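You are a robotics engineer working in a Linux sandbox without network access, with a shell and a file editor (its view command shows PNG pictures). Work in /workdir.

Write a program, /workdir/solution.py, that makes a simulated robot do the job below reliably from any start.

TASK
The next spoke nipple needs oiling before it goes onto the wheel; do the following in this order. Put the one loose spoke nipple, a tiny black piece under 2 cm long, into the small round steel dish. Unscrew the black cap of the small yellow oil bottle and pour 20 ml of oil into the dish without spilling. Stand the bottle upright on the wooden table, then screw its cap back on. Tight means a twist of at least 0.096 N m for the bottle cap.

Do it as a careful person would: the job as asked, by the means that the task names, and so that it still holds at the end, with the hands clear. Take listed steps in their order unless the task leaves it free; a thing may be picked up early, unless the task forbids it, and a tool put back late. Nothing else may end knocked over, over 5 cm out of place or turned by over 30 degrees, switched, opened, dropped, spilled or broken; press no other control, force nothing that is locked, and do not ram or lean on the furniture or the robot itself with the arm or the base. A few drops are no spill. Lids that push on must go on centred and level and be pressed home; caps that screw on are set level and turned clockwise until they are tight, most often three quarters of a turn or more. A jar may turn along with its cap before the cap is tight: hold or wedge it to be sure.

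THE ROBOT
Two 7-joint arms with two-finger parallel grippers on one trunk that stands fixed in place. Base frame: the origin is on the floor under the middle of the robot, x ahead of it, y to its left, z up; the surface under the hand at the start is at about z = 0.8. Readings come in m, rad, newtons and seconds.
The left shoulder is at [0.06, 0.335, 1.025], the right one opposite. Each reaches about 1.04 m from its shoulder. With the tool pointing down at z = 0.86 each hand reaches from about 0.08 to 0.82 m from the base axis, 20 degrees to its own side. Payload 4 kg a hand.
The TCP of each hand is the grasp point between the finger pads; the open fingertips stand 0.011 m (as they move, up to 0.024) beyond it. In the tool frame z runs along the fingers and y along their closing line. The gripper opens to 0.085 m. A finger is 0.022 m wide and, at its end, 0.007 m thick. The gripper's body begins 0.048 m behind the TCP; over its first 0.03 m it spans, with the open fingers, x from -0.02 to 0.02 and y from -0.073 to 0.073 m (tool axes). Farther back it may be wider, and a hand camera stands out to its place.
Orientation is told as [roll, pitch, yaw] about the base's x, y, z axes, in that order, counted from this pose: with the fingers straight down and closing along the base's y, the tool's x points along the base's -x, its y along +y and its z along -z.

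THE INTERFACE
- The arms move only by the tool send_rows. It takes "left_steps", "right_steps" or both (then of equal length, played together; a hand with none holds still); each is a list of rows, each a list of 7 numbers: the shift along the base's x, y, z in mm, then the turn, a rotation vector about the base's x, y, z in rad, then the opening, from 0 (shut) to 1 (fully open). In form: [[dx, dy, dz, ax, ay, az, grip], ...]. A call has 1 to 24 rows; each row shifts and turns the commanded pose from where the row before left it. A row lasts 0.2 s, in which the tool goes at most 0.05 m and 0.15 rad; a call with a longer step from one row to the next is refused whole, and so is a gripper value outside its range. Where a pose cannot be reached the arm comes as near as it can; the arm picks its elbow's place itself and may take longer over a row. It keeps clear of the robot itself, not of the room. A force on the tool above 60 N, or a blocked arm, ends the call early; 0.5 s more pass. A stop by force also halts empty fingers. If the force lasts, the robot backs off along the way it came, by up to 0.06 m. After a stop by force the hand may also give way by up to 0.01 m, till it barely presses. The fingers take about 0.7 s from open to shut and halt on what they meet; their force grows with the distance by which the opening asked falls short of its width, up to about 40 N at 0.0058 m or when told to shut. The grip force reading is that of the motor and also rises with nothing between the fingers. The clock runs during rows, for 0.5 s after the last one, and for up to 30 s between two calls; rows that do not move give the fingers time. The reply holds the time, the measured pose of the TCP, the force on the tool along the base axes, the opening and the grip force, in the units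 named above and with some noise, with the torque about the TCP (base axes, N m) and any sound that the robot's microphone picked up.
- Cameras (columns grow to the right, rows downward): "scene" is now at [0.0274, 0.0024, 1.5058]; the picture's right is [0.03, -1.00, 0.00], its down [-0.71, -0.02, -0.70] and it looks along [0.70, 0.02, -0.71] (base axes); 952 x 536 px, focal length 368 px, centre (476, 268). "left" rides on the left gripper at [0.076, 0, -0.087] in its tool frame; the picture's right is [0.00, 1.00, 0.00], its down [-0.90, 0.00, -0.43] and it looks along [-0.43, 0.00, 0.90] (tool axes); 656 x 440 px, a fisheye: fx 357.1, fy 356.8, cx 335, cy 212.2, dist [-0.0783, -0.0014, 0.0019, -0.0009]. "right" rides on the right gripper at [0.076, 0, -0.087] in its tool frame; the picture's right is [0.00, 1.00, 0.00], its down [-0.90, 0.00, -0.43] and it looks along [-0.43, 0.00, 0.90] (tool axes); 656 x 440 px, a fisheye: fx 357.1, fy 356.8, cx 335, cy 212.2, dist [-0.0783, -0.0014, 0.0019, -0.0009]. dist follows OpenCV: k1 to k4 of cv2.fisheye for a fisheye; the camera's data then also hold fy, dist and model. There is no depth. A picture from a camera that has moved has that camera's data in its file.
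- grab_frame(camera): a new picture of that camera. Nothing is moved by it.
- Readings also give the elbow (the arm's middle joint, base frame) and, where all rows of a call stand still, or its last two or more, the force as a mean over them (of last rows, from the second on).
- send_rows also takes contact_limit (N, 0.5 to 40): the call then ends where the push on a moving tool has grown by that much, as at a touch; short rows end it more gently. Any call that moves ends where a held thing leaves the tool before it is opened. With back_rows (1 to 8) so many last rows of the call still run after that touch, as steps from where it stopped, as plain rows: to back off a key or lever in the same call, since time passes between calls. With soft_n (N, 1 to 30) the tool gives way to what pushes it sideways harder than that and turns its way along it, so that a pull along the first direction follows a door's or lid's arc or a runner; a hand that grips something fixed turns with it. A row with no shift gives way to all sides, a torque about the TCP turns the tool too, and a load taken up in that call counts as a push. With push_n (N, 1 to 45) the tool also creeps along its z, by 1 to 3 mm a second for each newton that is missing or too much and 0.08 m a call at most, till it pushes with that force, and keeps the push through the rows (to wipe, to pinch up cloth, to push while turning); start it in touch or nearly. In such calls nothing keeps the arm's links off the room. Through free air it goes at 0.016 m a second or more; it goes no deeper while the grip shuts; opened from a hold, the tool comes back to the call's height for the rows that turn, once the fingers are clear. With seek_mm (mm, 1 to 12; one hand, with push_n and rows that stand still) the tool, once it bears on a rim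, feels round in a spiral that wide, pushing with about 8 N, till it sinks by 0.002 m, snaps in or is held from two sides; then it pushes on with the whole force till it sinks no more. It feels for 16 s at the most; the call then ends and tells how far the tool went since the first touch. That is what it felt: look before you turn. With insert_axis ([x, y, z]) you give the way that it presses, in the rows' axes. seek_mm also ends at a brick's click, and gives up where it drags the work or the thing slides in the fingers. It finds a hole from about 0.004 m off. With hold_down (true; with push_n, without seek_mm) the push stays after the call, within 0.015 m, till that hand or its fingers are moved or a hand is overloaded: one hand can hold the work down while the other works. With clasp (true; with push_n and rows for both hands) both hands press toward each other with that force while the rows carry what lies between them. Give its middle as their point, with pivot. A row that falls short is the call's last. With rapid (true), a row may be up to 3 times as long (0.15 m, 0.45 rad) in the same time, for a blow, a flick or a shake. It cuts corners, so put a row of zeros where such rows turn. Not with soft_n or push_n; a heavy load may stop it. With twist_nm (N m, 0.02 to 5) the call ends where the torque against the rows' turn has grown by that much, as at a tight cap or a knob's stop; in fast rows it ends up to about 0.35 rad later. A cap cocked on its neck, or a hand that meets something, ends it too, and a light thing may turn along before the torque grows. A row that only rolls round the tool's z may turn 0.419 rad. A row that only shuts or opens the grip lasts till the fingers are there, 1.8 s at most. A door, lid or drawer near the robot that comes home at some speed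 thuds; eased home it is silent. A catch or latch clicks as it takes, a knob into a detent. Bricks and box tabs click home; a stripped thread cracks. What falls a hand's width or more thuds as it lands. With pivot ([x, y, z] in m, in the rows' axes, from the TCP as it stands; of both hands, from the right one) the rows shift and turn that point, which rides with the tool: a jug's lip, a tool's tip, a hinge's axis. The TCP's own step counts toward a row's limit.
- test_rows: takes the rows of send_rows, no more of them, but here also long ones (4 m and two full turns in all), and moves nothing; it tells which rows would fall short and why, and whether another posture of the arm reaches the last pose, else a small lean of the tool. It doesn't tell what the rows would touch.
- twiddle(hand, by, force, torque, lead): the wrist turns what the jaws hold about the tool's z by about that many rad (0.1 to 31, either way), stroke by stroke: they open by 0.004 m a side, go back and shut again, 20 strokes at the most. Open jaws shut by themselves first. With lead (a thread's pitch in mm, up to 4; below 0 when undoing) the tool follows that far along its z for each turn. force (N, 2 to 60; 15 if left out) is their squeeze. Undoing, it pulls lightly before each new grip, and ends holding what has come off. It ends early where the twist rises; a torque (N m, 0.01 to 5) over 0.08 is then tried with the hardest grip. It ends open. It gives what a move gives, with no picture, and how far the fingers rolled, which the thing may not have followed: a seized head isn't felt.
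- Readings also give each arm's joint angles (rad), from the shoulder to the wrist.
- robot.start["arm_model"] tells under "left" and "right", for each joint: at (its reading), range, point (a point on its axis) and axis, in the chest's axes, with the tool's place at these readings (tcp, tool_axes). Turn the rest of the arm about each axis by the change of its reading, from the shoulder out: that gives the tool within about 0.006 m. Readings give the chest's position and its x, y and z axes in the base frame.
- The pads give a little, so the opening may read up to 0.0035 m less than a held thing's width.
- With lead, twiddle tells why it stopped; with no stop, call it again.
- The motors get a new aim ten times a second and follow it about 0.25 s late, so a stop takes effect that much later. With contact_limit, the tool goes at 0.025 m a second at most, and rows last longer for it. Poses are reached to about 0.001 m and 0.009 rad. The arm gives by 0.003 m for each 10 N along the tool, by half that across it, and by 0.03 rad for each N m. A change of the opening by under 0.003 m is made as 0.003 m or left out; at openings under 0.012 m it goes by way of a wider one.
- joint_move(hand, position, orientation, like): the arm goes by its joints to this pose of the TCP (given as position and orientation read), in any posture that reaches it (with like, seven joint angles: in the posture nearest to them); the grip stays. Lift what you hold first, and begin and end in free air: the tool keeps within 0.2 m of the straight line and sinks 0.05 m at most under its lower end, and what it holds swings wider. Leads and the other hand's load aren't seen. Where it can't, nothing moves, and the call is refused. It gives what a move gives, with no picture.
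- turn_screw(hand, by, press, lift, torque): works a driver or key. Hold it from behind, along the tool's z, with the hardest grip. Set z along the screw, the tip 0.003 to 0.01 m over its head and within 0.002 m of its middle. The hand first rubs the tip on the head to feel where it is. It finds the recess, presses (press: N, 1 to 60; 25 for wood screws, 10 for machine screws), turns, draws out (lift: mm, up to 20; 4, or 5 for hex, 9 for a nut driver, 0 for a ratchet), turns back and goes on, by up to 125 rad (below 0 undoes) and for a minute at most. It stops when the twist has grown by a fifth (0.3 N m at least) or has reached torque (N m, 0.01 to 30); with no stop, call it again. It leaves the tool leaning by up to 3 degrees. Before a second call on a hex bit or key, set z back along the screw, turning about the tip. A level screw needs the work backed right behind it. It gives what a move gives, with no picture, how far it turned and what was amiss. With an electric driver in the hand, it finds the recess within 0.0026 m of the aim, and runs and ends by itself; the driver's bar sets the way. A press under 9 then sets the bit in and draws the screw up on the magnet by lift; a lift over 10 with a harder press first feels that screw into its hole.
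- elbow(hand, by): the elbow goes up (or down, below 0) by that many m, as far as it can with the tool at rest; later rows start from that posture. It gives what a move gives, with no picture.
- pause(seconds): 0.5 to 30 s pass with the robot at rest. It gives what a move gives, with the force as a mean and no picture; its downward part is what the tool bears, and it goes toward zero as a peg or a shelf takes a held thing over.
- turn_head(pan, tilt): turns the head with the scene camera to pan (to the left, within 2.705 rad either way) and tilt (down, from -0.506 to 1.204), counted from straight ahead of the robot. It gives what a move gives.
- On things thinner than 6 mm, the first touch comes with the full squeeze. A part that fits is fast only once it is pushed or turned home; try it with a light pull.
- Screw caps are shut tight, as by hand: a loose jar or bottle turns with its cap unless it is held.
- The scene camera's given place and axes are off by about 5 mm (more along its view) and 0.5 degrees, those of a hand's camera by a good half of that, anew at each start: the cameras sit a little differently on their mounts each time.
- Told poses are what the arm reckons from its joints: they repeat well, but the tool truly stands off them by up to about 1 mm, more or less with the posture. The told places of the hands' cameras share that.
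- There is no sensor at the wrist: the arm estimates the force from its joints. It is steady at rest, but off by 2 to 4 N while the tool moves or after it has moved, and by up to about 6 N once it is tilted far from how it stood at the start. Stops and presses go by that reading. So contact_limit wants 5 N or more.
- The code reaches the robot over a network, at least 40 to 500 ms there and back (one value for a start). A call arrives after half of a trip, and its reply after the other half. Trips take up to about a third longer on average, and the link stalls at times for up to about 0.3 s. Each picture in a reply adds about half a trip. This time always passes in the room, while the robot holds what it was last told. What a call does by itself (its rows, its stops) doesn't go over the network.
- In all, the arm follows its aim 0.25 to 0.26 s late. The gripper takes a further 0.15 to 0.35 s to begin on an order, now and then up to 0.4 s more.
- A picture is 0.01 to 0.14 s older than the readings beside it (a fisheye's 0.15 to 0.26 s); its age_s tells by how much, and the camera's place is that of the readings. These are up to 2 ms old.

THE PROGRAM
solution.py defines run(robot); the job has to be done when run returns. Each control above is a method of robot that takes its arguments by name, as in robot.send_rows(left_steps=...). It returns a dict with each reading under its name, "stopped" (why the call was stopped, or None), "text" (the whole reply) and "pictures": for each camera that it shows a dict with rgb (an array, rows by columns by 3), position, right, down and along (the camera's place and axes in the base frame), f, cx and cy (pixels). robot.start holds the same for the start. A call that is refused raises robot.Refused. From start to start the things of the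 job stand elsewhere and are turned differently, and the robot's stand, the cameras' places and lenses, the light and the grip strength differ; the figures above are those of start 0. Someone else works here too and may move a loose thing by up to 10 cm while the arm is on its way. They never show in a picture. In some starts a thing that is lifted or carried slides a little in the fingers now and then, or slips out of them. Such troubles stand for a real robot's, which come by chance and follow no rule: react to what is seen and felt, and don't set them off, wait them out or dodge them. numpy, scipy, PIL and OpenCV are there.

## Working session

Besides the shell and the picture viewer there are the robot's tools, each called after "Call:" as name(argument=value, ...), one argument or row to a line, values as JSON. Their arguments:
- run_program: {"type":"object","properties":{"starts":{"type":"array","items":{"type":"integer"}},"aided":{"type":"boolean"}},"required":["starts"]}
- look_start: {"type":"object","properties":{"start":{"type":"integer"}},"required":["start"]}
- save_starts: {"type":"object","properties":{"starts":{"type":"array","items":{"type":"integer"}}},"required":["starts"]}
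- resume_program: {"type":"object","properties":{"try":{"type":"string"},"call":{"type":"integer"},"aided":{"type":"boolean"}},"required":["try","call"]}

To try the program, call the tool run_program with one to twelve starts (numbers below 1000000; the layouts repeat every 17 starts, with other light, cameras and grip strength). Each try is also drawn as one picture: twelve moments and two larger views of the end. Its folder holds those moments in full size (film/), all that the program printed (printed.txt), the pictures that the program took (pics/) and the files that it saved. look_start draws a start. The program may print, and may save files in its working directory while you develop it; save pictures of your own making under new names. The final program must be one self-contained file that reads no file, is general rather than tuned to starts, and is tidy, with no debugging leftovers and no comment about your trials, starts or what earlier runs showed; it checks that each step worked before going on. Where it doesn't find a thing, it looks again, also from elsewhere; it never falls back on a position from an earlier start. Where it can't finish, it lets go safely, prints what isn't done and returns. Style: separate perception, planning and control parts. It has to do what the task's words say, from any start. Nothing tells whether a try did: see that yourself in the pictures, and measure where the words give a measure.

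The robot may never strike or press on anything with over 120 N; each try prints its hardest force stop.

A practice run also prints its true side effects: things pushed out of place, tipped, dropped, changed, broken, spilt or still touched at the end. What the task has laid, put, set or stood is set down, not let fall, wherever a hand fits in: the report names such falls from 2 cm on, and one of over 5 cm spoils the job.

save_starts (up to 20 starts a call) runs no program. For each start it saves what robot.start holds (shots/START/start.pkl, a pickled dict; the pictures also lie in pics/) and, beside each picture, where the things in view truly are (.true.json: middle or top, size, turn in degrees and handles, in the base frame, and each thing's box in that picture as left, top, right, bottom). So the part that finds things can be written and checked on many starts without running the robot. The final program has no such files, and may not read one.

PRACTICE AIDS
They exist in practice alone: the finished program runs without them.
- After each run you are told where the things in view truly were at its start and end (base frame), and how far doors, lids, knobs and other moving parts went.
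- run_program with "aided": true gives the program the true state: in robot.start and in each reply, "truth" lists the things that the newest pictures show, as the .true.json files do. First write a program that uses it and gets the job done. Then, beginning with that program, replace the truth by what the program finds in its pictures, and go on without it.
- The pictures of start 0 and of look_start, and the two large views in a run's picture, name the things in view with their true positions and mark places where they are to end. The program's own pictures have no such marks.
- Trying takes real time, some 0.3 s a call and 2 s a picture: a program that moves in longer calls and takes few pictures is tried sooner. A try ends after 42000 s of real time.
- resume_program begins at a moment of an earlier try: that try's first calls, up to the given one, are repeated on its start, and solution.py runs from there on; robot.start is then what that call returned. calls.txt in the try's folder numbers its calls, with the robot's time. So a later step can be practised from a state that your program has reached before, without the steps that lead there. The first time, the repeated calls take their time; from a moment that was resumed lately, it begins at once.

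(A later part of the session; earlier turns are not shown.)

```bash
cd /workdir; ls; ls dev dev/src; wc -l dev/src/*; cat dev/build.py; cat dev/dbg.py; cat dev/ed.py
```

```text
dev
pics
runs
shots
solution.py
start0
dev:
build.py
core.py
dbg.py
det.py
e1.py
e2.py
e3.py
e4.py
e5.py
e6.py
ed.py
fing.py
fitbottle.py
fitdish.py
fitdish2.py
geo.py
lib0.py
mont.py
plot.py
src
t2.py
t3.py
t4.py
tdet.py

dev/src:
a_head.py
b_see.py
c_plan.py
d_ctl.py
e_job.py
   93 dev/src/a_head.py
  450 dev/src/b_see.py
  144 dev/src/c_plan.py
  143 dev/src/d_ctl.py
  469 dev/src/e_job.py
 1299 total
import sys,glob
src=''.join(open(f).read() for f in sorted(glob.glob('/workdir/dev/src/*.py')))
if sys.argv[1]=='final':
    src=''.join(l for l in src.splitlines(True) if '#DBG' not in l)
else:
    src+=open('/workdir/dev/dbg.py').read()+'\nDRY=0\nWEIGH=0\n'+''.join((open(a).read() if a.endswith('.py') else a)+'\n' for a in sys.argv[2:])
compile(src,'s','exec')
open('/workdir/solution.py','w').write(src)
print(len(src.splitlines()),'lines')

# ---- development only
np.set_printoptions(precision=4, suppress=True, linewidth=220)
_T = {}
_N = {"nipple": "spoke nipple", "dish": "nipple dish", "bottle": "oil bottle", "cap": "bottle cap"}
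_S = {"t": 0, "n": 0}
def dbg(*a):
    def f(x):
        if isinstance(x, Sighting): return "<%.4f %.4f %.4f s%.2f>" % (*x.place, x.score)
        if isinstance(x, list): return " ".join(f(q) for q in x)
        if isinstance(x, float): return "%.4f" % x
        return str(x)
    with open("log.txt", "a") as out:
        print("[%3d %5.1f]" % (_S["n"], _S["t"]), *map(f, a), file=out)
def dbg_call(rig, control, arguments, reply):
    _S["n"] += 1
    _S["t"] = reply.get("t", _S["t"])
    for t in reply.get("truth") or []:
        _T[t["name"]] = t
    extra = [l for l in reply["text"].split("\n") if not l.startswith(("left_", "right_", "chest", "head", "t:", "right joints", "left joints")) and l.strip()]
    if control != "grab_frame" and (extra or reply.get("stopped")):
        h = "left" if "left_steps" in arguments or arguments.get("hand") == "left" else "right"
        dbg(control, h, np.array(reply[h + "_position"]), "w", reply[h + "_grip_width"], "q7", reply[h + "_joint angles"][6], " | ".join(extra)[:330].replace("the force on the tool changed by as much as was asked; the commanded pose now lies on the row's line, as far along as the tool got", "TOUCH"))
def truth(rig, thing, full=False):
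    t = _T.get(_N[thing])
    return "" if not t else "T %s tilt %s z %s" % (t["centre"], t["tilt"], t["foot_top_z"])
def truth_held(rig, tool, thing):
    t = _T.get(_N[thing])
    return "" if not t else "T centre %s tilt %s" % (((np.array(t["centre"]) - tool.place) @ tool.axes * 1000).round(1), t["tilt"])
def dbg_resume(job):
    pass
def dbg_dry(job, plan):
    if not DRY:
        return False
    job.tip(plan, DRY_ROLL, rate=0.4)
    job.read_oil(plan)
    job.check_bottle()
    if DRY == 2:
        job.tip(plan, np.radians(20), rate=0.7)
    return True
def dbg_hook(job, when):
    if WEIGH:
        weigh(job, when)
def sub(f,*pairs):
    f='/workdir/dev/src/'+f if '/' not in f else f
    s=open(f).read()
    for a,b in pairs:
        assert s.count(a)==1,(f,a,s.count(a))
        s=s.replace(a,b)
    open(f,'w').write(s)
def between(f,a,b,new):
    f='/workdir/dev/src/'+f if '/' not in f else f
    s=open(f).read(); assert s.count(a)==1,(a,s.count(a)); i=s.index(a); j=s.index(b,i+1) if b else len(s)
    open(f,'w').write(s[:i]+new+s[j:])
```

```bash
cd /workdir; cat dev/src/a_head.py dev/src/b_see.py
```

```text
"""Oils a spoke nipple: nipple into the dish, cap off, 20 ml of oil in, bottle down, cap on.

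The right hand takes the nipple and the cap, and its camera gauges the oil in the dish.
The left hand holds the bottle from the side and pours. Lengths are in m, angles in rad.
"""
from collections import namedtuple

import cv2
import numpy as np
from scipy import ndimage
from scipy.optimize import least_squares
from scipy.spatial.transform import Rotation

# ======================================================================================
# Sizes and geometry
# ======================================================================================

TABLE = 0.8
WORK_AREA = ((0.22, 0.82), (-0.52, 0.58))

DISH_RADIUS = 0.0418
DISH_RIM = TABLE + 0.0203
DISH_DEPTH = 0.014

BOTTLE_RADIUS = 0.019
NECK_RADIUS = 0.006
NECK_TOP = 0.0941
CAP_RADIUS = 0.0088
CAP_HEIGHT = 0.016
CAP_TOP = 0.0971

FINGER_REACH = 0.0241
FULL_OPENING = 0.085
SHOULDERS = {"left": np.array([0.06, 0.335, 1.025]), "right": np.array([0.06, -0.335, 1.025])}
WRIST_TO_TCP = 0.31

UP = np.array([0.0, 0.0, 1.0])
TOOL_DOWN = np.diag([-1.0, 1.0, -1.0])

Pose = namedtuple("Pose", "place axes")


class Held(namedtuple("Held", "foot axis")):
    """Foot and axis of a round thing in the fingers, in the tool's axes."""

    @classmethod
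    def standing(cls, foot, tool):
        return cls((foot - tool.place) @ tool.axes, UP @ tool.axes)

    def in_base(self, tool):
        return tool.place + tool.axes @ self.foot, tool.axes @ self.axis


class Setback(Exception):
    """Something did not go as planned; the step may be tried again."""


def turn(vector):
    return Rotation.from_rotvec(vector).as_matrix()


def turn_between(before, after):
    return Rotation.from_matrix(after @ before.T).as_rotvec()


def unit(vector):
    return vector / np.linalg.norm(vector, axis=-1, keepdims=True)


def at_height(place, z):
    return np.array([place[0], place[1], z])


def apart(one, other):
    """Distance as seen from above."""
    return np.linalg.norm(np.asarray(one)[..., :2] - np.asarray(other)[..., :2], axis=-1)


def apart_from_line(point, start, end):
    span = (end - start)[:2]
    share = np.clip((point - start)[:2] @ span / max(span @ span, 1e-12), 0, 1)
    return apart(point, start + share * (end - start))


def circle(middle, radius, count=120):
    angles = np.linspace(0, 2 * np.pi, count, endpoint=False)
    return middle + radius * np.stack([np.cos(angles), np.sin(angles), 0 * angles], -1)


def around(place, reach):
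    return tuple((value - reach, value + reach) for value in place[:2])


# ======================================================================================
# Perception: pictures, outlines and maps
# ======================================================================================

Sighting = namedtuple("Sighting", "place score heading", defaults=(0.0,))
Edge = namedtuple("Edge", "pixels normals image least")


def warmth(rgb):
    """High on wood and oil, about zero on steel."""
    return (rgb[..., 0] - rgb[..., 2]) / (rgb[..., 0] + rgb[..., 2] + 40)


def yellowness(rgb):
    return (rgb[..., :2].min(-1) - rgb[..., 2]) / (rgb[..., :2].mean(-1) + 25)


def sample(image, pixels):
    flat = np.asarray(pixels, np.float32).reshape(-1, 2)
    count = len(flat)
    flat = np.pad(flat, ((0, -count % 512), (0, 0))).reshape(-1, 512, 2)
    values = cv2.remap(image, flat, None, cv2.INTER_LINEAR, borderMode=cv2.BORDER_REPLICATE)
    channels = image.shape[2:]
    return values.reshape(-1, *channels)[:count].reshape(*np.shape(pixels)[:-1], *channels)


class Camera:
    """Projection for one picture; `mount` corrects its told place and axes (shift, turn)."""

    def __init__(self, picture, mount=np.zeros(6)):
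        axes = np.column_stack([picture["right"], picture["down"], picture["along"]])
        self.place = np.asarray(picture["position"], float) + axes @ mount[:3]
        self.axes = axes @ turn(mount[3:])
        self.focal = np.array([picture["f"], picture.get("fy", picture["f"])])
        self.centre = np.array([picture["cx"], picture["cy"]])
        self.size = np.array(picture["rgb"].shape[1::-1])
        self.fisheye = picture.get("model") == "fisheye"
        self.distortion = picture["dist"] if self.fisheye else ()

    def _bend(self, angle):
        return 1 + sum(k * angle ** (2 * i + 2) for i, k in enumerate(self.distortion))

    def project(self, points):
        local = (np.asarray(points, float) - self.place) @ self.axes
        if not self.fisheye:
            return self.centre + self.focal * local[..., :2] / np.maximum(local[..., 2:], 1e-6)
        radial = np.linalg.norm(local[..., :2], axis=-1, keepdims=True) + 1e-12
        angle = np.minimum(np.arctan2(radial, local[..., 2:]), 1.5)
        return self.centre + self.focal * local[..., :2] * angle * self._bend(angle) / radial

    def rays(self, pixels):
        flat = (np.asarray(pixels, float) - self.centre) / self.focal
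        if not self.fisheye:
            return unit(np.concatenate([flat, np.ones_like(flat[..., :1])], -1)) @ self.axes.T
        radial = np.linalg.norm(flat, axis=-1, keepdims=True) + 1e-12
        angle = radial
        for _ in range(8):
            angle = radial / self._bend(angle)
        return np.concatenate([flat * np.sin(angle) / radial, np.cos(angle)], -1) @ self.axes.T

    def on_plane(self, pixels, z):
        rays = self.rays(pixels)
        return self.place + rays * (z - self.place[2]) / np.minimum(rays[..., 2:], -1e-3)

    def shows(self, pixels):
        inside = ((pixels >= 2) & (pixels <= self.size - 3)).all(-1)
        if self.fisheye:
            inside &= np.linalg.norm(pixels - self.centre, axis=-1) < 0.93 * self.focal[0]
        return inside

    def edge(self, points, inward, image, least):
        """A stretch of outline; `image` falls from its points towards `inward`, `least` a pixel."""
        pixels = self.project(points)
        normals = unit(np.gradient(pixels, axis=0)[:, ::-1] * [1, -1] + 1e-12)
        normals *= np.where(((pixels - self.project(inward)) * normals).sum(1) < 0, -1, 1)[:, None]
        return Edge(pixels, normals, image, np.where(self.shows(pixels), least, np.inf))


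class View(Camera):
    """A picture, with the grey images in which the outlines of things stand out."""

    def __init__(self, picture, mount=np.zeros(6)):
        super().__init__(picture, mount)
        self.rgb = picture["rgb"].astype(np.float32)
        self.light = np.sqrt(self.rgb[..., :2].mean(-1))
        self.warm = 10 * warmth(self.rgb)
        self.pale = -10 * yellowness(self.rgb)


def find_edges(edge, reach):
    """Along each normal: where the image rises most steeply (in px), and whether enough."""
    offsets = np.arange(-reach - 1.5, reach + 1.6, 0.25)
    along = (edge.normals[:, ::-1] * [1, -1])[:, None]
    spots = edge.pixels[:, None] + offsets[:, None] * edge.normals[:, None]
    profile = sum(sample(edge.image, spots + k * along) for k in (-1, 0, 1)) / 3
    slope = 4 * ndimage.gaussian_filter1d(profile, 3.0, axis=1, order=1, mode="nearest")[:, 5:-5]
    best = np.clip(slope.argmax(1), 1, slope.shape[1] - 2)
    low, peak, high = (slope[np.arange(len(best)), best + k] for k in (-1, 0, 1))
    fraction = np.clip(0.5 * (high - low) / np.maximum(2 * peak - low - high, 1e-9), -0.5, 0.5)
    return offsets[5:-5][best] + 0.25 * fraction, (peak >= low) & (peak >= high) & (peak > edge.least)


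def best_slide(edges, reach):
    """The shift in the picture, up to `reach` px, that lays the whole outline on most contrast."""
    steps = np.linspace(-reach, reach, 2 * int(reach / 1.5) + 1)
    shifts = np.stack(np.meshgrid(steps, steps), -1).reshape(-1, 1, 2)
    contrast = 0.0
    for pixels, normals, image, least in edges:
        rise = sample(image, pixels + shifts + 2 * normals) - sample(image, pixels + shifts - 2 * normals)
        contrast = contrast + np.clip(rise / (6 * least), -0.5, 1).sum(1)
    return shifts[np.argmax(contrast), 0]


def fit_outline(outline, start, spread, slide=0, reaches=(5, 3, 2)):
    """Fits the parameters of `outline` (which gives a list of Edges) to its picture.

    `spread` is how far each is expected to lie from `start`. Returns the parameters and the
    share of the outline that lies on an edge of the picture.
    """
    start, spread = np.asarray(start, float), np.asarray(spread, float)
    now = start
    for stage, reach in enumerate(((slide,) if slide else ()) + reaches):
        edges = outline(now)
        pixels = np.concatenate([edge.pixels for edge in edges])
        normals = np.concatenate([edge.normals for edge in edges])
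        if slide and stage == 0:
            offsets, found = normals @ best_slide(edges, slide), np.ones(len(pixels), bool)
        else:
            offsets, found = map(np.concatenate, zip(*(find_edges(edge, reach) for edge in edges)))
        moved = [np.concatenate([edge.pixels for edge in outline(now + step)])
                 for step in np.diag(0.02 * spread)]
        slopes = ((np.array(moved) - pixels) * normals).sum(-1).T / 0.02
        change = np.zeros(len(now))
        for width in np.array([4, 3, 2, 1.5, 1, 1, 1]) * max(0.5, reach / 4):
            weight = found / (1 + ((offsets - slopes @ change) / width) ** 2) ** 2
            stiffness = slopes.T @ (slopes * weight[:, None]) + np.eye(len(now))
            change = np.linalg.solve(stiffness, slopes.T @ (weight * offsets) - (now - start) / spread)
        now = now + change * spread
    return now, float(np.mean(found & (np.abs(offsets - slopes @ change) < 1.0)))


class Map:
    """A picture laid flat on a level plane; rows run along x and columns along y."""

    def __init__(self, view, z, step, area=WORK_AREA):
        self.step = step
        x, y = (np.arange(low, high, step) for low, high in area)
        self.points = np.stack(np.broadcast_arrays(x[:, None], y, z), -1)
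        pixels = view.project(self.points)
        self.seen = view.shows(pixels)
        rgb = sample(view.rgb, pixels)
        self.light = rgb[..., :2].mean(-1)
        self.warmth = warmth(rgb)
        self.wood = max(np.percentile(self.warmth[self.seen], 75), 0.05) if self.seen.any() else 1.0

    def ring(self, inner, outer):
        reach = int(outer / self.step)
        radius = np.hypot(*np.mgrid[-reach:reach + 1, -reach:reach + 1]) * self.step
        return (radius >= inner) & (radius <= outer)

    def mean(self, image, inner, outer):
        """The mean over a ring round each point; beyond the map the image counts as 1."""
        ring = self.ring(inner, outer).astype(np.float32)
        rest = 1 - image.astype(np.float32)
        return 1 - cv2.filter2D(rest, -1, ring / ring.sum(), borderType=cv2.BORDER_CONSTANT)

    def darkness(self, reach):
        """How much darker each point is than its surroundings, from 0 to 1."""
        ground = cv2.medianBlur(self.light.astype(np.uint8), 2 * int(reach / self.step) + 1)
        return np.where(self.seen, 1 - (self.light + 5) / (ground + 5.0), 0)

    def not_wood(self, darkness):
        return (darkness > 0.2) | (self.warmth < 0.45 * self.wood) | ~self.seen


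# ======================================================================================
# Perception: the hand cameras' mounts and the things of the job
# ======================================================================================

PAD_EDGES = (((0.010, 0.0445, 0.0093), (0.010, 0.0485, 0.0093), 8),
             ((0.007, 0.0427, 0.011), (-0.007, 0.0427, 0.011), 16),
             ((-0.011, 0.04285, 0.004), (-0.011, 0.04285, -0.02), 20),
             ((0.011, 0.0492, 0.007), (0.011, 0.0492, 0.002), 6))


def measure_mount(picture, tool):
    """How a hand camera sits on its mount, from where it sees the fully open finger pads."""
    light = np.sqrt(picture["rgb"].astype(np.float32).mean(-1))

    def outline(mount):
        camera = Camera(picture, mount)
        return [camera.edge(tool.place + (np.linspace(*line) * [1, side, 1]) @ tool.axes.T,
                            tool.place + tool.axes @ [0.004, side * 0.046, -0.005], light, 0.5)
                for side in (-1, 1) for line in PAD_EDGES]

    fits = [fit_outline(outline, [0, 0, depth, 0, 0, 0], [0.003] * 3 + [0.004] * 3, slide=21)
            for depth in (0.0, -0.005, 0.005)]
    return max(fits, key=lambda fit: fit[1])


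def dark_spots(view, z, area, length, width, on_wood=True):
    """Sightings of dark things of about this length and width at height z; on wood, lone ones count more."""
    flat = Map(view, z, 0.001, area)
    darkness = flat.darkness(max(0.012, 2.5 * width))
    clutter = flat.mean(flat.not_wood(darkness) & on_wood, 0.7 * length + 0.005, 0.7 * length + 0.018)
    solid = ndimage.grey_opening(darkness, footprint=flat.ring(0, 0.3 * width))
    labels, _ = ndimage.label(solid > 0.25)
    sightings = []
    for label, box in enumerate(ndimage.find_objects(labels), 1):
        peak = solid[box][labels[box] == label].max()
        points = flat.points[box][(labels[box] == label) & (solid[box] > 0.55 * peak)]
        if len(points) < 12:
            continue
        spread, axes = np.linalg.eigh(np.cov(points[:, :2].T))
        misfit = (np.sqrt(12 * np.abs(spread)) - [width, length]) / [0.002 + 0.12 * width, 0.22 * length]
        lonely = np.exp(-clutter[tuple((side.start + side.stop) // 2 for side in box)] / 0.05)
        score = np.exp(-misfit @ misfit / 2) * min(peak / 0.6, 1) ** 2 * (0.2 + 0.8 * lonely)
        sightings.append(Sighting(points.mean(0), score, np.arctan2(axes[1, 1], axes[0, 1])))
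    return sorted((s for s in sightings if s.score > 0.05), key=lambda s: -s.score)


def see_nipple(view, area=WORK_AREA):
    return dark_spots(view, TABLE + 0.003, area, length=0.0165, width=0.005)


def shows_nipple_in_dish(view, rim):
    spots = dark_spots(view, rim[2] - 0.01, around(rim, 0.06), length=0.0165, width=0.005, on_wood=False)
    dbg("in dish", spots[:3]) #DBG
    return any(apart(spot.place, rim) < 0.032 and spot.score > 0.2 for spot in spots)


def fit_dish(view, guess, slide=0):
    """The middle of the dish's rim, from its outline against the wood."""
    def outline(middle):
        return [view.edge(circle(middle, DISH_RADIUS), middle, view.warm, 0.12)]

    middle, share = fit_outline(outline, at_height(guess, DISH_RIM), [0.006, 0.006, 0.0003], slide)
    return Sighting(middle, share)


def see_dish(view, area=WORK_AREA):
    flat = Map(view, DISH_RIM - 0.003, 0.002, area)
    other = np.where(flat.seen, np.clip(2 * np.abs(flat.warmth / flat.wood - 1) - 0.4, 0, 1), 0.5)
    response = flat.mean(other, 0, 0.038) - flat.mean(other, 0.050, 0.062)
    sightings = []
    for _ in range(3):
        peak = np.unravel_index(response.argmax(), response.shape)
        if response[peak] < 0.2:
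            break
        fit = fit_dish(view, flat.points[peak], slide=6)
        wall = sample(view.rgb, view.project(circle(fit.place - 0.003 * UP, DISH_RADIUS - 0.005)))
        floor = sample(view.rgb, view.project(circle(fit.place - DISH_DEPTH * UP, 0.018)))
        grey = abs(np.median(warmth(wall)) - 0.2 * flat.wood) < 0.13
        if grey and np.median(floor[:, :2]) > 0.3 * np.median(flat.light[flat.seen]):
            sightings.append(Sighting(fit.place, fit.score * min(response[peak] / 0.4, 1)))
        response[apart(flat.points, flat.points[peak]) < 0.05] = 0
    return sorted(sightings, key=lambda s: -s.score)


class Round:
    """Points on a body of revolution; angles count from the side that faces the camera."""

    def __init__(self, camera, foot, axis):
        self.foot, self.axis = foot, axis
        self.height = (camera.place - foot) @ axis
        outward = camera.place - foot - self.height * axis
        self.distance = np.linalg.norm(outward)
        self.front = outward / self.distance
        self.side = np.cross(axis, self.front)

    def at(self, radius, height, angle):
        radius, height, angle = (np.asarray(value, float)[..., None]
                                 for value in np.broadcast_arrays(radius, height, angle))
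        return self.foot + height * self.axis + radius * (np.cos(angle) * self.front + np.sin(angle) * self.side)

    def flank(self, lower, upper, count, side):
        """The silhouette of the cone between two (radius, height) pairs."""
        radius, height = np.linspace(lower, upper, count).T
        taper = (lower[0] - upper[0]) / (upper[1] - lower[1])
        cosine = (radius - taper * (self.height - height)) / self.distance
        return self.at(radius, height, side * np.arccos(np.clip(cosine, -0.95, 0.95)))


def bottle_outline(view, foot, axis, capped, elevation, cap_top=CAP_TOP):
    """Label, shoulder, collar and cap or neck, as far as they show from this elevation."""
    body, arc = Round(view, foot, axis), np.linspace(-1, 1, 24)
    collar = arc * (1.2 if elevation > 0.3 else 0.6)
    radius, top, image, least = ((CAP_RADIUS, cap_top, view.light, 0.5) if capped
                                 else (NECK_RADIUS, NECK_TOP, view.pale, 0.25))
    edges = [view.edge(body.at(BOTTLE_RADIUS, 0.0557, 1.1 * arc), body.at(0, 0.07, 1.1 * arc), view.pale, 0.4),
             view.edge(body.at(0.0087, 0.0766, collar), body.at(0.0077, 0.0776, collar), view.light, 0.5)]
    if elevation < 0.9:
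        edges.append(view.edge(body.at(BOTTLE_RADIUS, 0.0103, 0.8 * arc),
                               body.at(BOTTLE_RADIUS, 0.007, 0.8 * arc), view.pale, 0.4))
    if elevation > 0.2:
        edges.append(view.edge(body.at(radius - 0.0003, top, np.pi + 1.1 * arc), body.at(0, 0.088, 0), image, least))
    for side in (-1, 1):
        edges.append(view.edge(body.flank((BOTTLE_RADIUS, 0.056), (BOTTLE_RADIUS, 0.059), 5, side),
                               body.at(0, 0.058, 0), view.pale, 0.25))
        edges.append(view.edge(body.flank((radius, 0.084), (radius, top - 0.003), 10, side),
                               body.at(0, 0.088, 0), image, least))
        if elevation < 0.75:
            edges.append(view.edge(body.flank((0.0153, 0.063), (0.0071, 0.072), 10, side),
                                   body.at(0, 0.063, 0), view.pale, 0.25))
    return edges


def elevation_over(view, foot, axis):
    return np.arcsin(unit(view.place - foot - 0.06 * axis) @ axis)


def fit_standing_bottle(view, guess, capped, doubt=0.003):
    """The foot of the bottle that stands within `doubt` of the guess."""
    guess = at_height(guess, TABLE)
    elevation = elevation_over(view, guess, UP)
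    slide = min(doubt * view.focal[0] / np.linalg.norm(view.place - guess - 0.07 * UP), 24)
    foot, share = fit_outline(lambda foot: bottle_outline(view, foot, UP, capped, elevation),
                              guess, [0.008, 0.008, 0.0004], max(slide, 3))
    return Sighting(foot, share)


def measure_cap_top(view, foot):
    """How high the cap's top is over the foot of the standing bottle."""
    elevation = elevation_over(view, foot, UP)
    fits = [fit_outline(lambda p: bottle_outline(view, p[:3], UP, True, elevation, p[3]),
                        [*foot, CAP_TOP + lift], [0.003, 0.003, 0.0004, 0.003])
            for lift in (0.0, 0.002, 0.004, 0.007, 0.010)]
    return max(fits, key=lambda fit: fit[1])[0][3]


def fit_held_bottle(view, tool, held, capped):
    """Follows the bottle, which may have slid or swung between the pads; also gives the fit's score."""
    elevation = elevation_over(view, *held.in_base(tool))
    middle = held.foot + 0.042 * held.axis

    def changed(change):
        axis = turn([0, *change[3:]]) @ held.axis
        return Held(middle + change[:3] - 0.042 * axis, axis)

    fits = [fit_outline(lambda change: bottle_outline(view, *changed(change).in_base(tool), capped, elevation),
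                        [0, 0, 0, swing, 0], [0.004, 0.001, 0.004, 0.1, 0.02], slide=24)
            for swing in (0.0, -0.15, 0.15)]
    change, share = max(fits, key=lambda fit: fit[1] - 0.2 * abs(fit[0][3]))
    return changed(change), share


def fit_held_cap(view, tool, held):
    """Follows the cap, which may have slid between the pads, by its two ends against the wood."""
    def outline(shift):
        cap, arc = Round(view, *Held(held.foot + shift, held.axis).in_base(tool)), np.linspace(-0.9, 0.9, 20)
        return [view.edge(cap.at(CAP_RADIUS - 0.0003, height, side + arc), cap.at(0, 0.008, 0), view.light, 0.4)
                for height, side in ((0, 0), (CAP_HEIGHT, np.pi))]

    shift, share = fit_outline(outline, np.zeros(3), [0.0007, 0.0002, 0.0015], slide=12)
    return Held(held.foot + shift, held.axis), share


def yellow_patches(view):
    """The pixels of each patch that has the bottle's yellow, largest first."""
    yellow = ndimage.gaussian_filter(-0.1 * view.pale, 1.0)
    wood = np.percentile(yellow, 70)
    labels, count = ndimage.label((yellow > max(0.3, wood + 0.13)) & (view.light > 7))
    sizes = np.bincount(labels.ravel(), minlength=count + 1)[1:]
    return [np.argwhere(labels == label + 1)[:, ::-1] for label in np.argsort(-sizes)[:12] if sizes[label] > 25]


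def see_bottle(view, area=WORK_AREA, capped=True):
    sightings = []
    for pixels in yellow_patches(view):
        shoulder = view.on_plane(pixels.mean(0), TABLE + 0.063)
        size = len(pixels) * (np.linalg.norm(shoulder - view.place) / view.focal[0]) ** 2
        if 2e-4 < size < 2e-3 and all(low < value < high for value, (low, high) in zip(shoulder, area)):
            sightings.append(fit_standing_bottle(view, shoulder, capped, doubt=0.012))
    return sorted((s for s in sightings if s.score > 0.25), key=lambda s: -s.score)


def agree(sightings):
    """Merges sightings of the same place from several pictures, the best supported first."""
    merged = []
    for sighting in sorted(sightings, key=lambda s: -s.score):
        near = [i for i, known in enumerate(merged) if apart(known.place, sighting.place) < 0.025]
        if near:
            merged[near[0]] = merged[near[0]]._replace(score=merged[near[0]].score + sighting.score)
        else:
            merged.append(sighting)
    return sorted(merged, key=lambda s: -s.score)


def bare_wood(view):
    """Places on the table, 1 cm apart, with nothing but wood around them."""
    flat = Map(view, TABLE, 0.002)
    free = flat.mean(flat.not_wood(flat.darkness(0.015)), 0, 0.04) < 0.01
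    return flat.points[::5, ::5][free[::5, ::5]]


# ======================================================================================
# Perception: the oil in the dish
# ======================================================================================

def wall_radius(depth):
    return 0.0395 - 0.75 * depth


def millilitres(depth):
    """What the dish holds when the oil stands this far under its rim."""
    upper, lower = wall_radius(depth), wall_radius(DISH_DEPTH)
    return 1e6 * np.pi * (DISH_DEPTH - depth) * (upper ** 2 + upper * lower + lower ** 2) / 3


class Gauge:
    """Reads how much oil the dish holds from how its yellow has changed since it was empty."""

    DEPTHS = np.arange(0.001, DISH_DEPTH, 0.0001)
    WALL = np.array([circle(-depth * UP, wall_radius(depth), 180) for depth in DEPTHS])
    FLOOR = np.array([circle(-DISH_DEPTH * UP, 0.026 * np.sqrt(share), 60) for share in np.linspace(0.03, 1, 16)])
    OILY = 0.12

    def __init__(self, view, rim):
        self.dry_wall = self.tint(view, rim + self.WALL)
        self.dry_floor = self.tint(view, rim + self.FLOOR)

    @staticmethod
    def tint(view, points):
        rgb = sample(view.rgb, view.project(points))
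        return (rgb[..., 1] - rgb[..., 2]) / (rgb[..., 1] + 10)

    @staticmethod
    def clear(view, points, balls):
        """Which points are in the picture and not behind one of the (middle, radius) balls."""
        clear = view.shows(view.project(points))
        for middle, radius in balls:
            clear &= np.linalg.norm(np.cross(unit(points - view.place), middle - view.place), axis=-1) > radius
        return clear

    def read(self, view, rim, balls):
        floor = (self.tint(view, rim + self.FLOOR) - self.dry_floor)[self.clear(view, rim + self.FLOOR, balls)]
        covered = np.mean(floor > self.OILY)
        self.info = (covered, np.median(floor), 0) #DBG
        if covered < 0.85:
            return covered * millilitres(self.DEPTHS[-1] - 0.001)
        ends = view.project(rim + self.WALL[[0, -1]])
        spans = np.linalg.norm(ends[1] - ends[0], axis=-1)
        usable = self.clear(view, rim + self.WALL[30::20], balls).all(0) & (spans > 0.55 * spans.max())
        profile = np.median((self.tint(view, rim + self.WALL) - self.dry_wall)[:, usable], axis=1)
        profile = np.minimum.accumulate((profile - np.median(profile[5:20]))[::-1])[::-1]
        depth = np.interp(self.OILY, profile, self.DEPTHS)
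        self.info = (covered, np.median(floor), depth * 1000, usable.sum()) #DBG
        return millilitres(min(depth, self.DEPTHS[-1] - 0.001) - 0.0005)
```

```bash
cd /workdir; cat dev/src/c_plan.py dev/src/d_ctl.py
```

```text
# ======================================================================================
# Planning
# ======================================================================================

SIDE_LEAN = np.radians(75)
SIDE_GRIP_HEIGHT = TABLE + 0.042
LOW_HEIGHT = TABLE + 0.07
CLEAR_HEIGHT = TABLE + 0.16
PARKED = {"left": np.array([0.42, 0.42, 1.08]), "right": np.array([0.42, -0.33, 1.08])}
LOOKOUTS = {"left": ((0.45, 0.30), (0.40, 0.10), (0.60, 0.20), (0.36, 0.42)),
            "right": ((0.45, -0.20), (0.40, 0.0), (0.60, -0.10), (0.42, -0.36))}


def facing(yaw, lean=0.0):
    """Tool axes: fingers down, turned by `yaw`, then leaning towards the camera's side."""
    return turn(yaw * UP) @ turn([0, lean, 0]) @ TOOL_DOWN


def wrist_reach(hand, pose):
    return np.linalg.norm(pose.place - WRIST_TO_TCP * pose.axes[:, 2] - SHOULDERS[hand])


def greatest_yaw(place):
    """How far to the left the right wrist can turn over this place."""
    outward = place - SHOULDERS["right"]
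    return np.arctan2(outward[1], outward[0]) + 0.05


def from_above(place, yaw=0.0, hand="right"):
    """Fingers down at a place, leaning outward only as far as the arm's length demands."""
    if hand == "right":
        yaw = min(yaw, greatest_yaw(place))
    hinge = np.cross(unit(at_height(place - SHOULDERS[hand], 0)), UP)
    for lean in np.arange(0, 0.8, 0.04):
        pose = Pose(place, turn(lean * hinge) @ facing(yaw))
        if wrist_reach(hand, pose) < 0.70:
            break
    return pose


def tips_at(place, yaw=0.0):
    """The pose from above that puts the nearly shut fingertips of the right hand at a place."""
    axes = from_above(place + FINGER_REACH * UP, yaw).axes
    return Pose(place - FINGER_REACH * axes[:, 2], axes)


def raised(pose, by):
    return Pose(pose.place + by * UP, pose.axes)


def pinch_yaw(thing, dish):
    """A yaw at which the fingers close across a lying thing and miss the dish."""
    limit = greatest_yaw(thing.place)
    yaws = [limit - (limit - thing.heading - slant) % np.pi for slant in (0, 0.4, -0.4, 0.8, -0.8, np.pi / 2)]

    def room(yaw):
        tips = [thing.place + facing(yaw) @ [x, y, 0] for x in (-0.011, 0.011) for y in (-0.022, 0.022)]
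        return min(apart(tips, dish).min() - DISH_RADIUS, 0.003)

    return max(yaws, key=room)


def from_the_side(foot, yaw, back=0.0, up=0.0):
    """The left hand round the bottle that stands at `foot`, or `back` from there along its fingers."""
    axes = facing(yaw, SIDE_LEAN)
    return Pose(at_height(foot, SIDE_GRIP_HEIGHT + up) - (0.004 + back) * axes[:, 2], axes)


def side_yaw(foot, dish=None):
    """The yaw from which the left hand gets at a place with most ease, and how awkward it is."""
    def awkwardness(yaw):
        behind = from_the_side(foot, yaw, back=0.08)
        near, far = wrist_reach("left", from_the_side(foot, yaw)), wrist_reach("left", behind)
        cost = (yaw - np.pi / 2) ** 2 + (max(0.36 - near, 0) / 0.06) ** 2 + (max(far - 0.66, 0) / 0.04) ** 2
        if dish is not None:
            cost += (max(0.10 - apart_from_line(dish, foot, from_the_side(foot, yaw, back=0.17).place), 0) / 0.06) ** 2
        return cost

    yaw = min(np.radians(np.arange(45, 151, 5)), key=awkwardness)
    return yaw, awkwardness(yaw)


def work_spot(bottle, dish, free, keep_off):
    """Where both hands can work on the bottle: where it stands, else on bare wood near the dish."""
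    def suits(place, margin):
        return ((apart(place, SHOULDERS["right"]) < 0.63 - margin)
                & np.all([apart(place, thing) > 0.10 + 2 * margin for thing in keep_off], axis=0))

    if suits(bottle, 0.0):
        return bottle
    free = free[suits(free, 0.015)]
    if not len(free):
        raise Setback("there is no free place for the bottle")
    way = apart(free, bottle) + 0.5 * apart(free, dish)
    nearest = np.argsort(way)[:300:4]
    return free[min(nearest, key=lambda i: way[i] + 0.2 * side_yaw(free[i], dish)[1])]


def upright(held, axes, foot):
    """The pose near `axes` in which a held thing stands level with its foot at a place."""
    axes = turn(np.cross(axes @ held.axis, UP)) @ axes
    axes = turn(np.cross(axes @ held.axis, UP)) @ axes
    return Pose(foot - axes @ held.foot, axes)


def past_the_dish(start, end, dish):
    """Places to go through from start to end, so that nothing is carried over the dish."""
    if apart_from_line(dish, start, end) > 0.07 or min(apart(start, dish), apart(end, dish)) < 0.08:
        return [end]
    aside = unit(np.cross(at_height(end - start, 0), UP))
    ways = [at_height(dish + side * 0.09 * aside, end[2]) for side in (-1, 1)]
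    return [max(ways, key=lambda way: -abs(way[0] - 0.47)), end]


class Pouring:
    """Poses of the left hand that tip the bottle about its lip, with the lip over the dish."""

    LIP_HEIGHT = TABLE + 0.058
    FINGERS = np.array([[x, y, z] for x in (-0.011, 0.011) for y in (-0.034, 0.034) for z in (-0.02, 0.022)])

    def __init__(self, dish):
        self.dish = dish
        self.yaw = side_yaw(dish + [-0.04, 0, 0])[0]
        self.axes = turn((self.yaw - np.pi / 2) * UP)
        self.lookout = from_above(at_height(dish, TABLE + 0.075) + self.axes @ [0.046, -0.10, 0], self.yaw - np.pi / 2)

    def pose(self, held, roll):
        axes = facing(self.yaw, SIDE_LEAN) @ turn([0, 0, -roll])
        foot, axis = axes @ held.foot, axes @ held.axis
        lip = foot + NECK_TOP * axis - NECK_RADIUS * np.sin(roll) * np.cross(axis, unit(np.cross(UP, axis) + 1e-9))
        belly = min(foot[2], foot[2] + 0.059 * axis[2]) - BOTTLE_RADIUS * np.linalg.norm(axis[:2])
        lowest = min(belly, (self.FINGERS @ axes.T)[:, 2].min())
        height = max(self.LIP_HEIGHT, DISH_RIM + 0.009 + lip[2] - lowest)
        return Pose(at_height(self.dish, height) + self.axes @ [-0.006, 0, 0] - lip, axes)


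def bottle_and_fingers(tool, held):
    """Balls (middle, radius) that enclose the held bottle and the fingers round it."""
    foot, axis = held.in_base(tool)
    sections = ((0.015, 0.025), (0.035, 0.023), (0.055, 0.022), (0.068, 0.014), (0.077, 0.011), (0.089, 0.010))
    return ([(foot + height * axis, radius) for height, radius in sections]
            + [(tool.place + tool.axes @ [0, y, z], 0.018) for y in (-0.027, 0.027) for z in (0.012, -0.01, -0.03)])


# ======================================================================================
# Control
# ======================================================================================

ROW_TIME = 0.2
ROWS_A_CALL = 24


def eased_rows(shift, twist, speed, rate):
    """Steps (mm, rad) that add up to a move and begin and end gently."""
    rows = max(np.linalg.norm(shift) / speed, np.linalg.norm(twist) / rate) / ROW_TIME
    count = 1
    while True:
        weights = np.minimum(np.minimum(np.arange(count) + 1, count - np.arange(count)) / 3, 1)
        if weights.sum() >= rows:
            return np.outer(weights / weights.sum(), [*(1000 * shift), *twist])
        count += 1


class Rig:
    """The robot and its newest readings."""

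    def __init__(self, robot):
        self.robot = robot
        self.readings = dict(robot.start)

    def call(self, control, **arguments):
        try:
            reply = getattr(self.robot, control)(**arguments)
        except self.robot.Refused as refusal:
            raise Setback(f"{control} was refused: {refusal}") from refusal
        self.readings.update(reply)
        dbg_call(self, control, arguments, reply) #DBG
        return reply

    def picture(self, camera):
        return self.call("grab_frame", camera=camera)["pictures"][camera]


class Hand:
    """One arm with its gripper and its camera."""

    def __init__(self, rig, name):
        self.rig, self.name = rig, name
        self.opening = 1.0
        self.mount, self.mount_score = np.zeros(6), 0.0
        self.newest_view = None

    def reading(self, what):
        return self.rig.readings[f"{self.name}_{what}"]

    @property
    def pose(self):
        axes = Rotation.from_euler("xyz", self.reading("orientation")).as_matrix() @ TOOL_DOWN
        return Pose(np.array(self.reading("position")), axes)

    @property
    def holding(self):
        return self.opening == 0 and self.reading("grip_width") > 0.0025

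    def view(self, picture):
        """A picture of this hand's camera; with the fingers open it also refines the camera's mount."""
        if self.mount_score < 0.95 and self.reading("grip_width") > FULL_OPENING - 0.0005:
            mount, score = measure_mount(picture, self.pose)
            if score > self.mount_score:
                self.mount, self.mount_score = mount, score
                dbg("mount", self.name, mount * 1000, score) #DBG
        self.newest_view = View(picture, self.mount)
        return self.newest_view

    def look(self):
        return self.view(self.rig.picture(self.name))

    def send(self, steps, **options):
        rows = [[*map(float, step), self.opening] for step in steps]
        return self.rig.call("send_rows", **{f"{self.name}_steps": rows}, **options)

    def twist_to(self, before, after):
        """The turn between two orientations, the long way round where the wrist's stop is in the short one."""
        twist = turn_between(before, after)
        roll = twist @ before[:, 2] * (1 if self.name == "left" else -1)
        if abs(roll) > 1.8 and abs(self.reading("joint angles")[6] + roll) > 4.0:
            return twist - 2 * np.pi * unit(twist)
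        return twist

    def play(self, steps, goal, tolerance):
        for first in range(0, len(steps), ROWS_A_CALL):
            stopped = self.send(steps[first:first + ROWS_A_CALL])["stopped"]
            if stopped:
                raise Setback(f"the {self.name} hand was {stopped}")
        if np.linalg.norm(self.pose.place - goal.place) > tolerance:
            raise Setback(f"the {self.name} hand fell short of its place")

    def move(self, *poses, speed=0.2, rate=0.7, opening=None):
        """Goes through the poses in straight lines."""
        self.opening = self.opening if opening is None else opening
        steps = [eased_rows(after.place - before.place, self.twist_to(before.axes, after.axes), speed, rate)
                 for before, after in zip((self.pose, *poses), poses)]
        self.play(np.concatenate(steps), poses[-1], 0.03)

    def follow(self, poses):
        """Goes through poses that lie close together, one in each row."""
        self.play([[*(1000 * (after.place - before.place)), *turn_between(before.axes, after.axes)]
                   for before, after in zip((self.pose, *poses), poses)], poses[-1], 0.008)

    def settle(self, pose):
        """Goes to a pose nearby and takes out what is left of the error."""
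        for _ in range(3):
            self.move(pose, speed=0.06, rate=0.4)
            if np.linalg.norm(self.pose.place - pose.place) < 0.0006:
                return

    def rise(self, height=CLEAR_HEIGHT, **options):
        """Goes straight up to a height, unless it is there already."""
        if self.pose.place[2] < height - 0.005:
            self.move(raised(self.pose, height - self.pose.place[2]), **options)

    def feel_down(self, lowest, expected):
        """Lowers the TCP till it touches, at about the expected height or under it; tells whether it did."""
        for _ in range(3):
            way = self.pose.place[2] - lowest
            count = int(np.clip(way / 0.002, 1, ROWS_A_CALL))
            if not self.send([[0, 0, -1000 * way / count, 0, 0, 0]] * count, contact_limit=5.5)["stopped"]:
                return False
            if self.pose.place[2] < expected + 0.003:
                break
        return True

    def grip(self, opening):
        """Opens or shuts the fingers and gives their width."""
        self.opening = opening
        self.send([[0] * 6])
        return self.reading("grip_width")

    def twiddle(self, by, **options):
        """Turns what lies between the fingers; gives how far they rolled and why they stopped."""
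        text = self.rig.call("twiddle", hand=self.name, by=by, **options)["text"]
        told = dict(line.split(": ", 1) for line in text.splitlines() if ": " in line)
        why = told.get("stopped", "")
        self.opening = 0.0 if "still held" in why else min(self.reading("grip_width") / FULL_OPENING, 1.0)
        return float(told.get("fingers rolled", 0)), why
```

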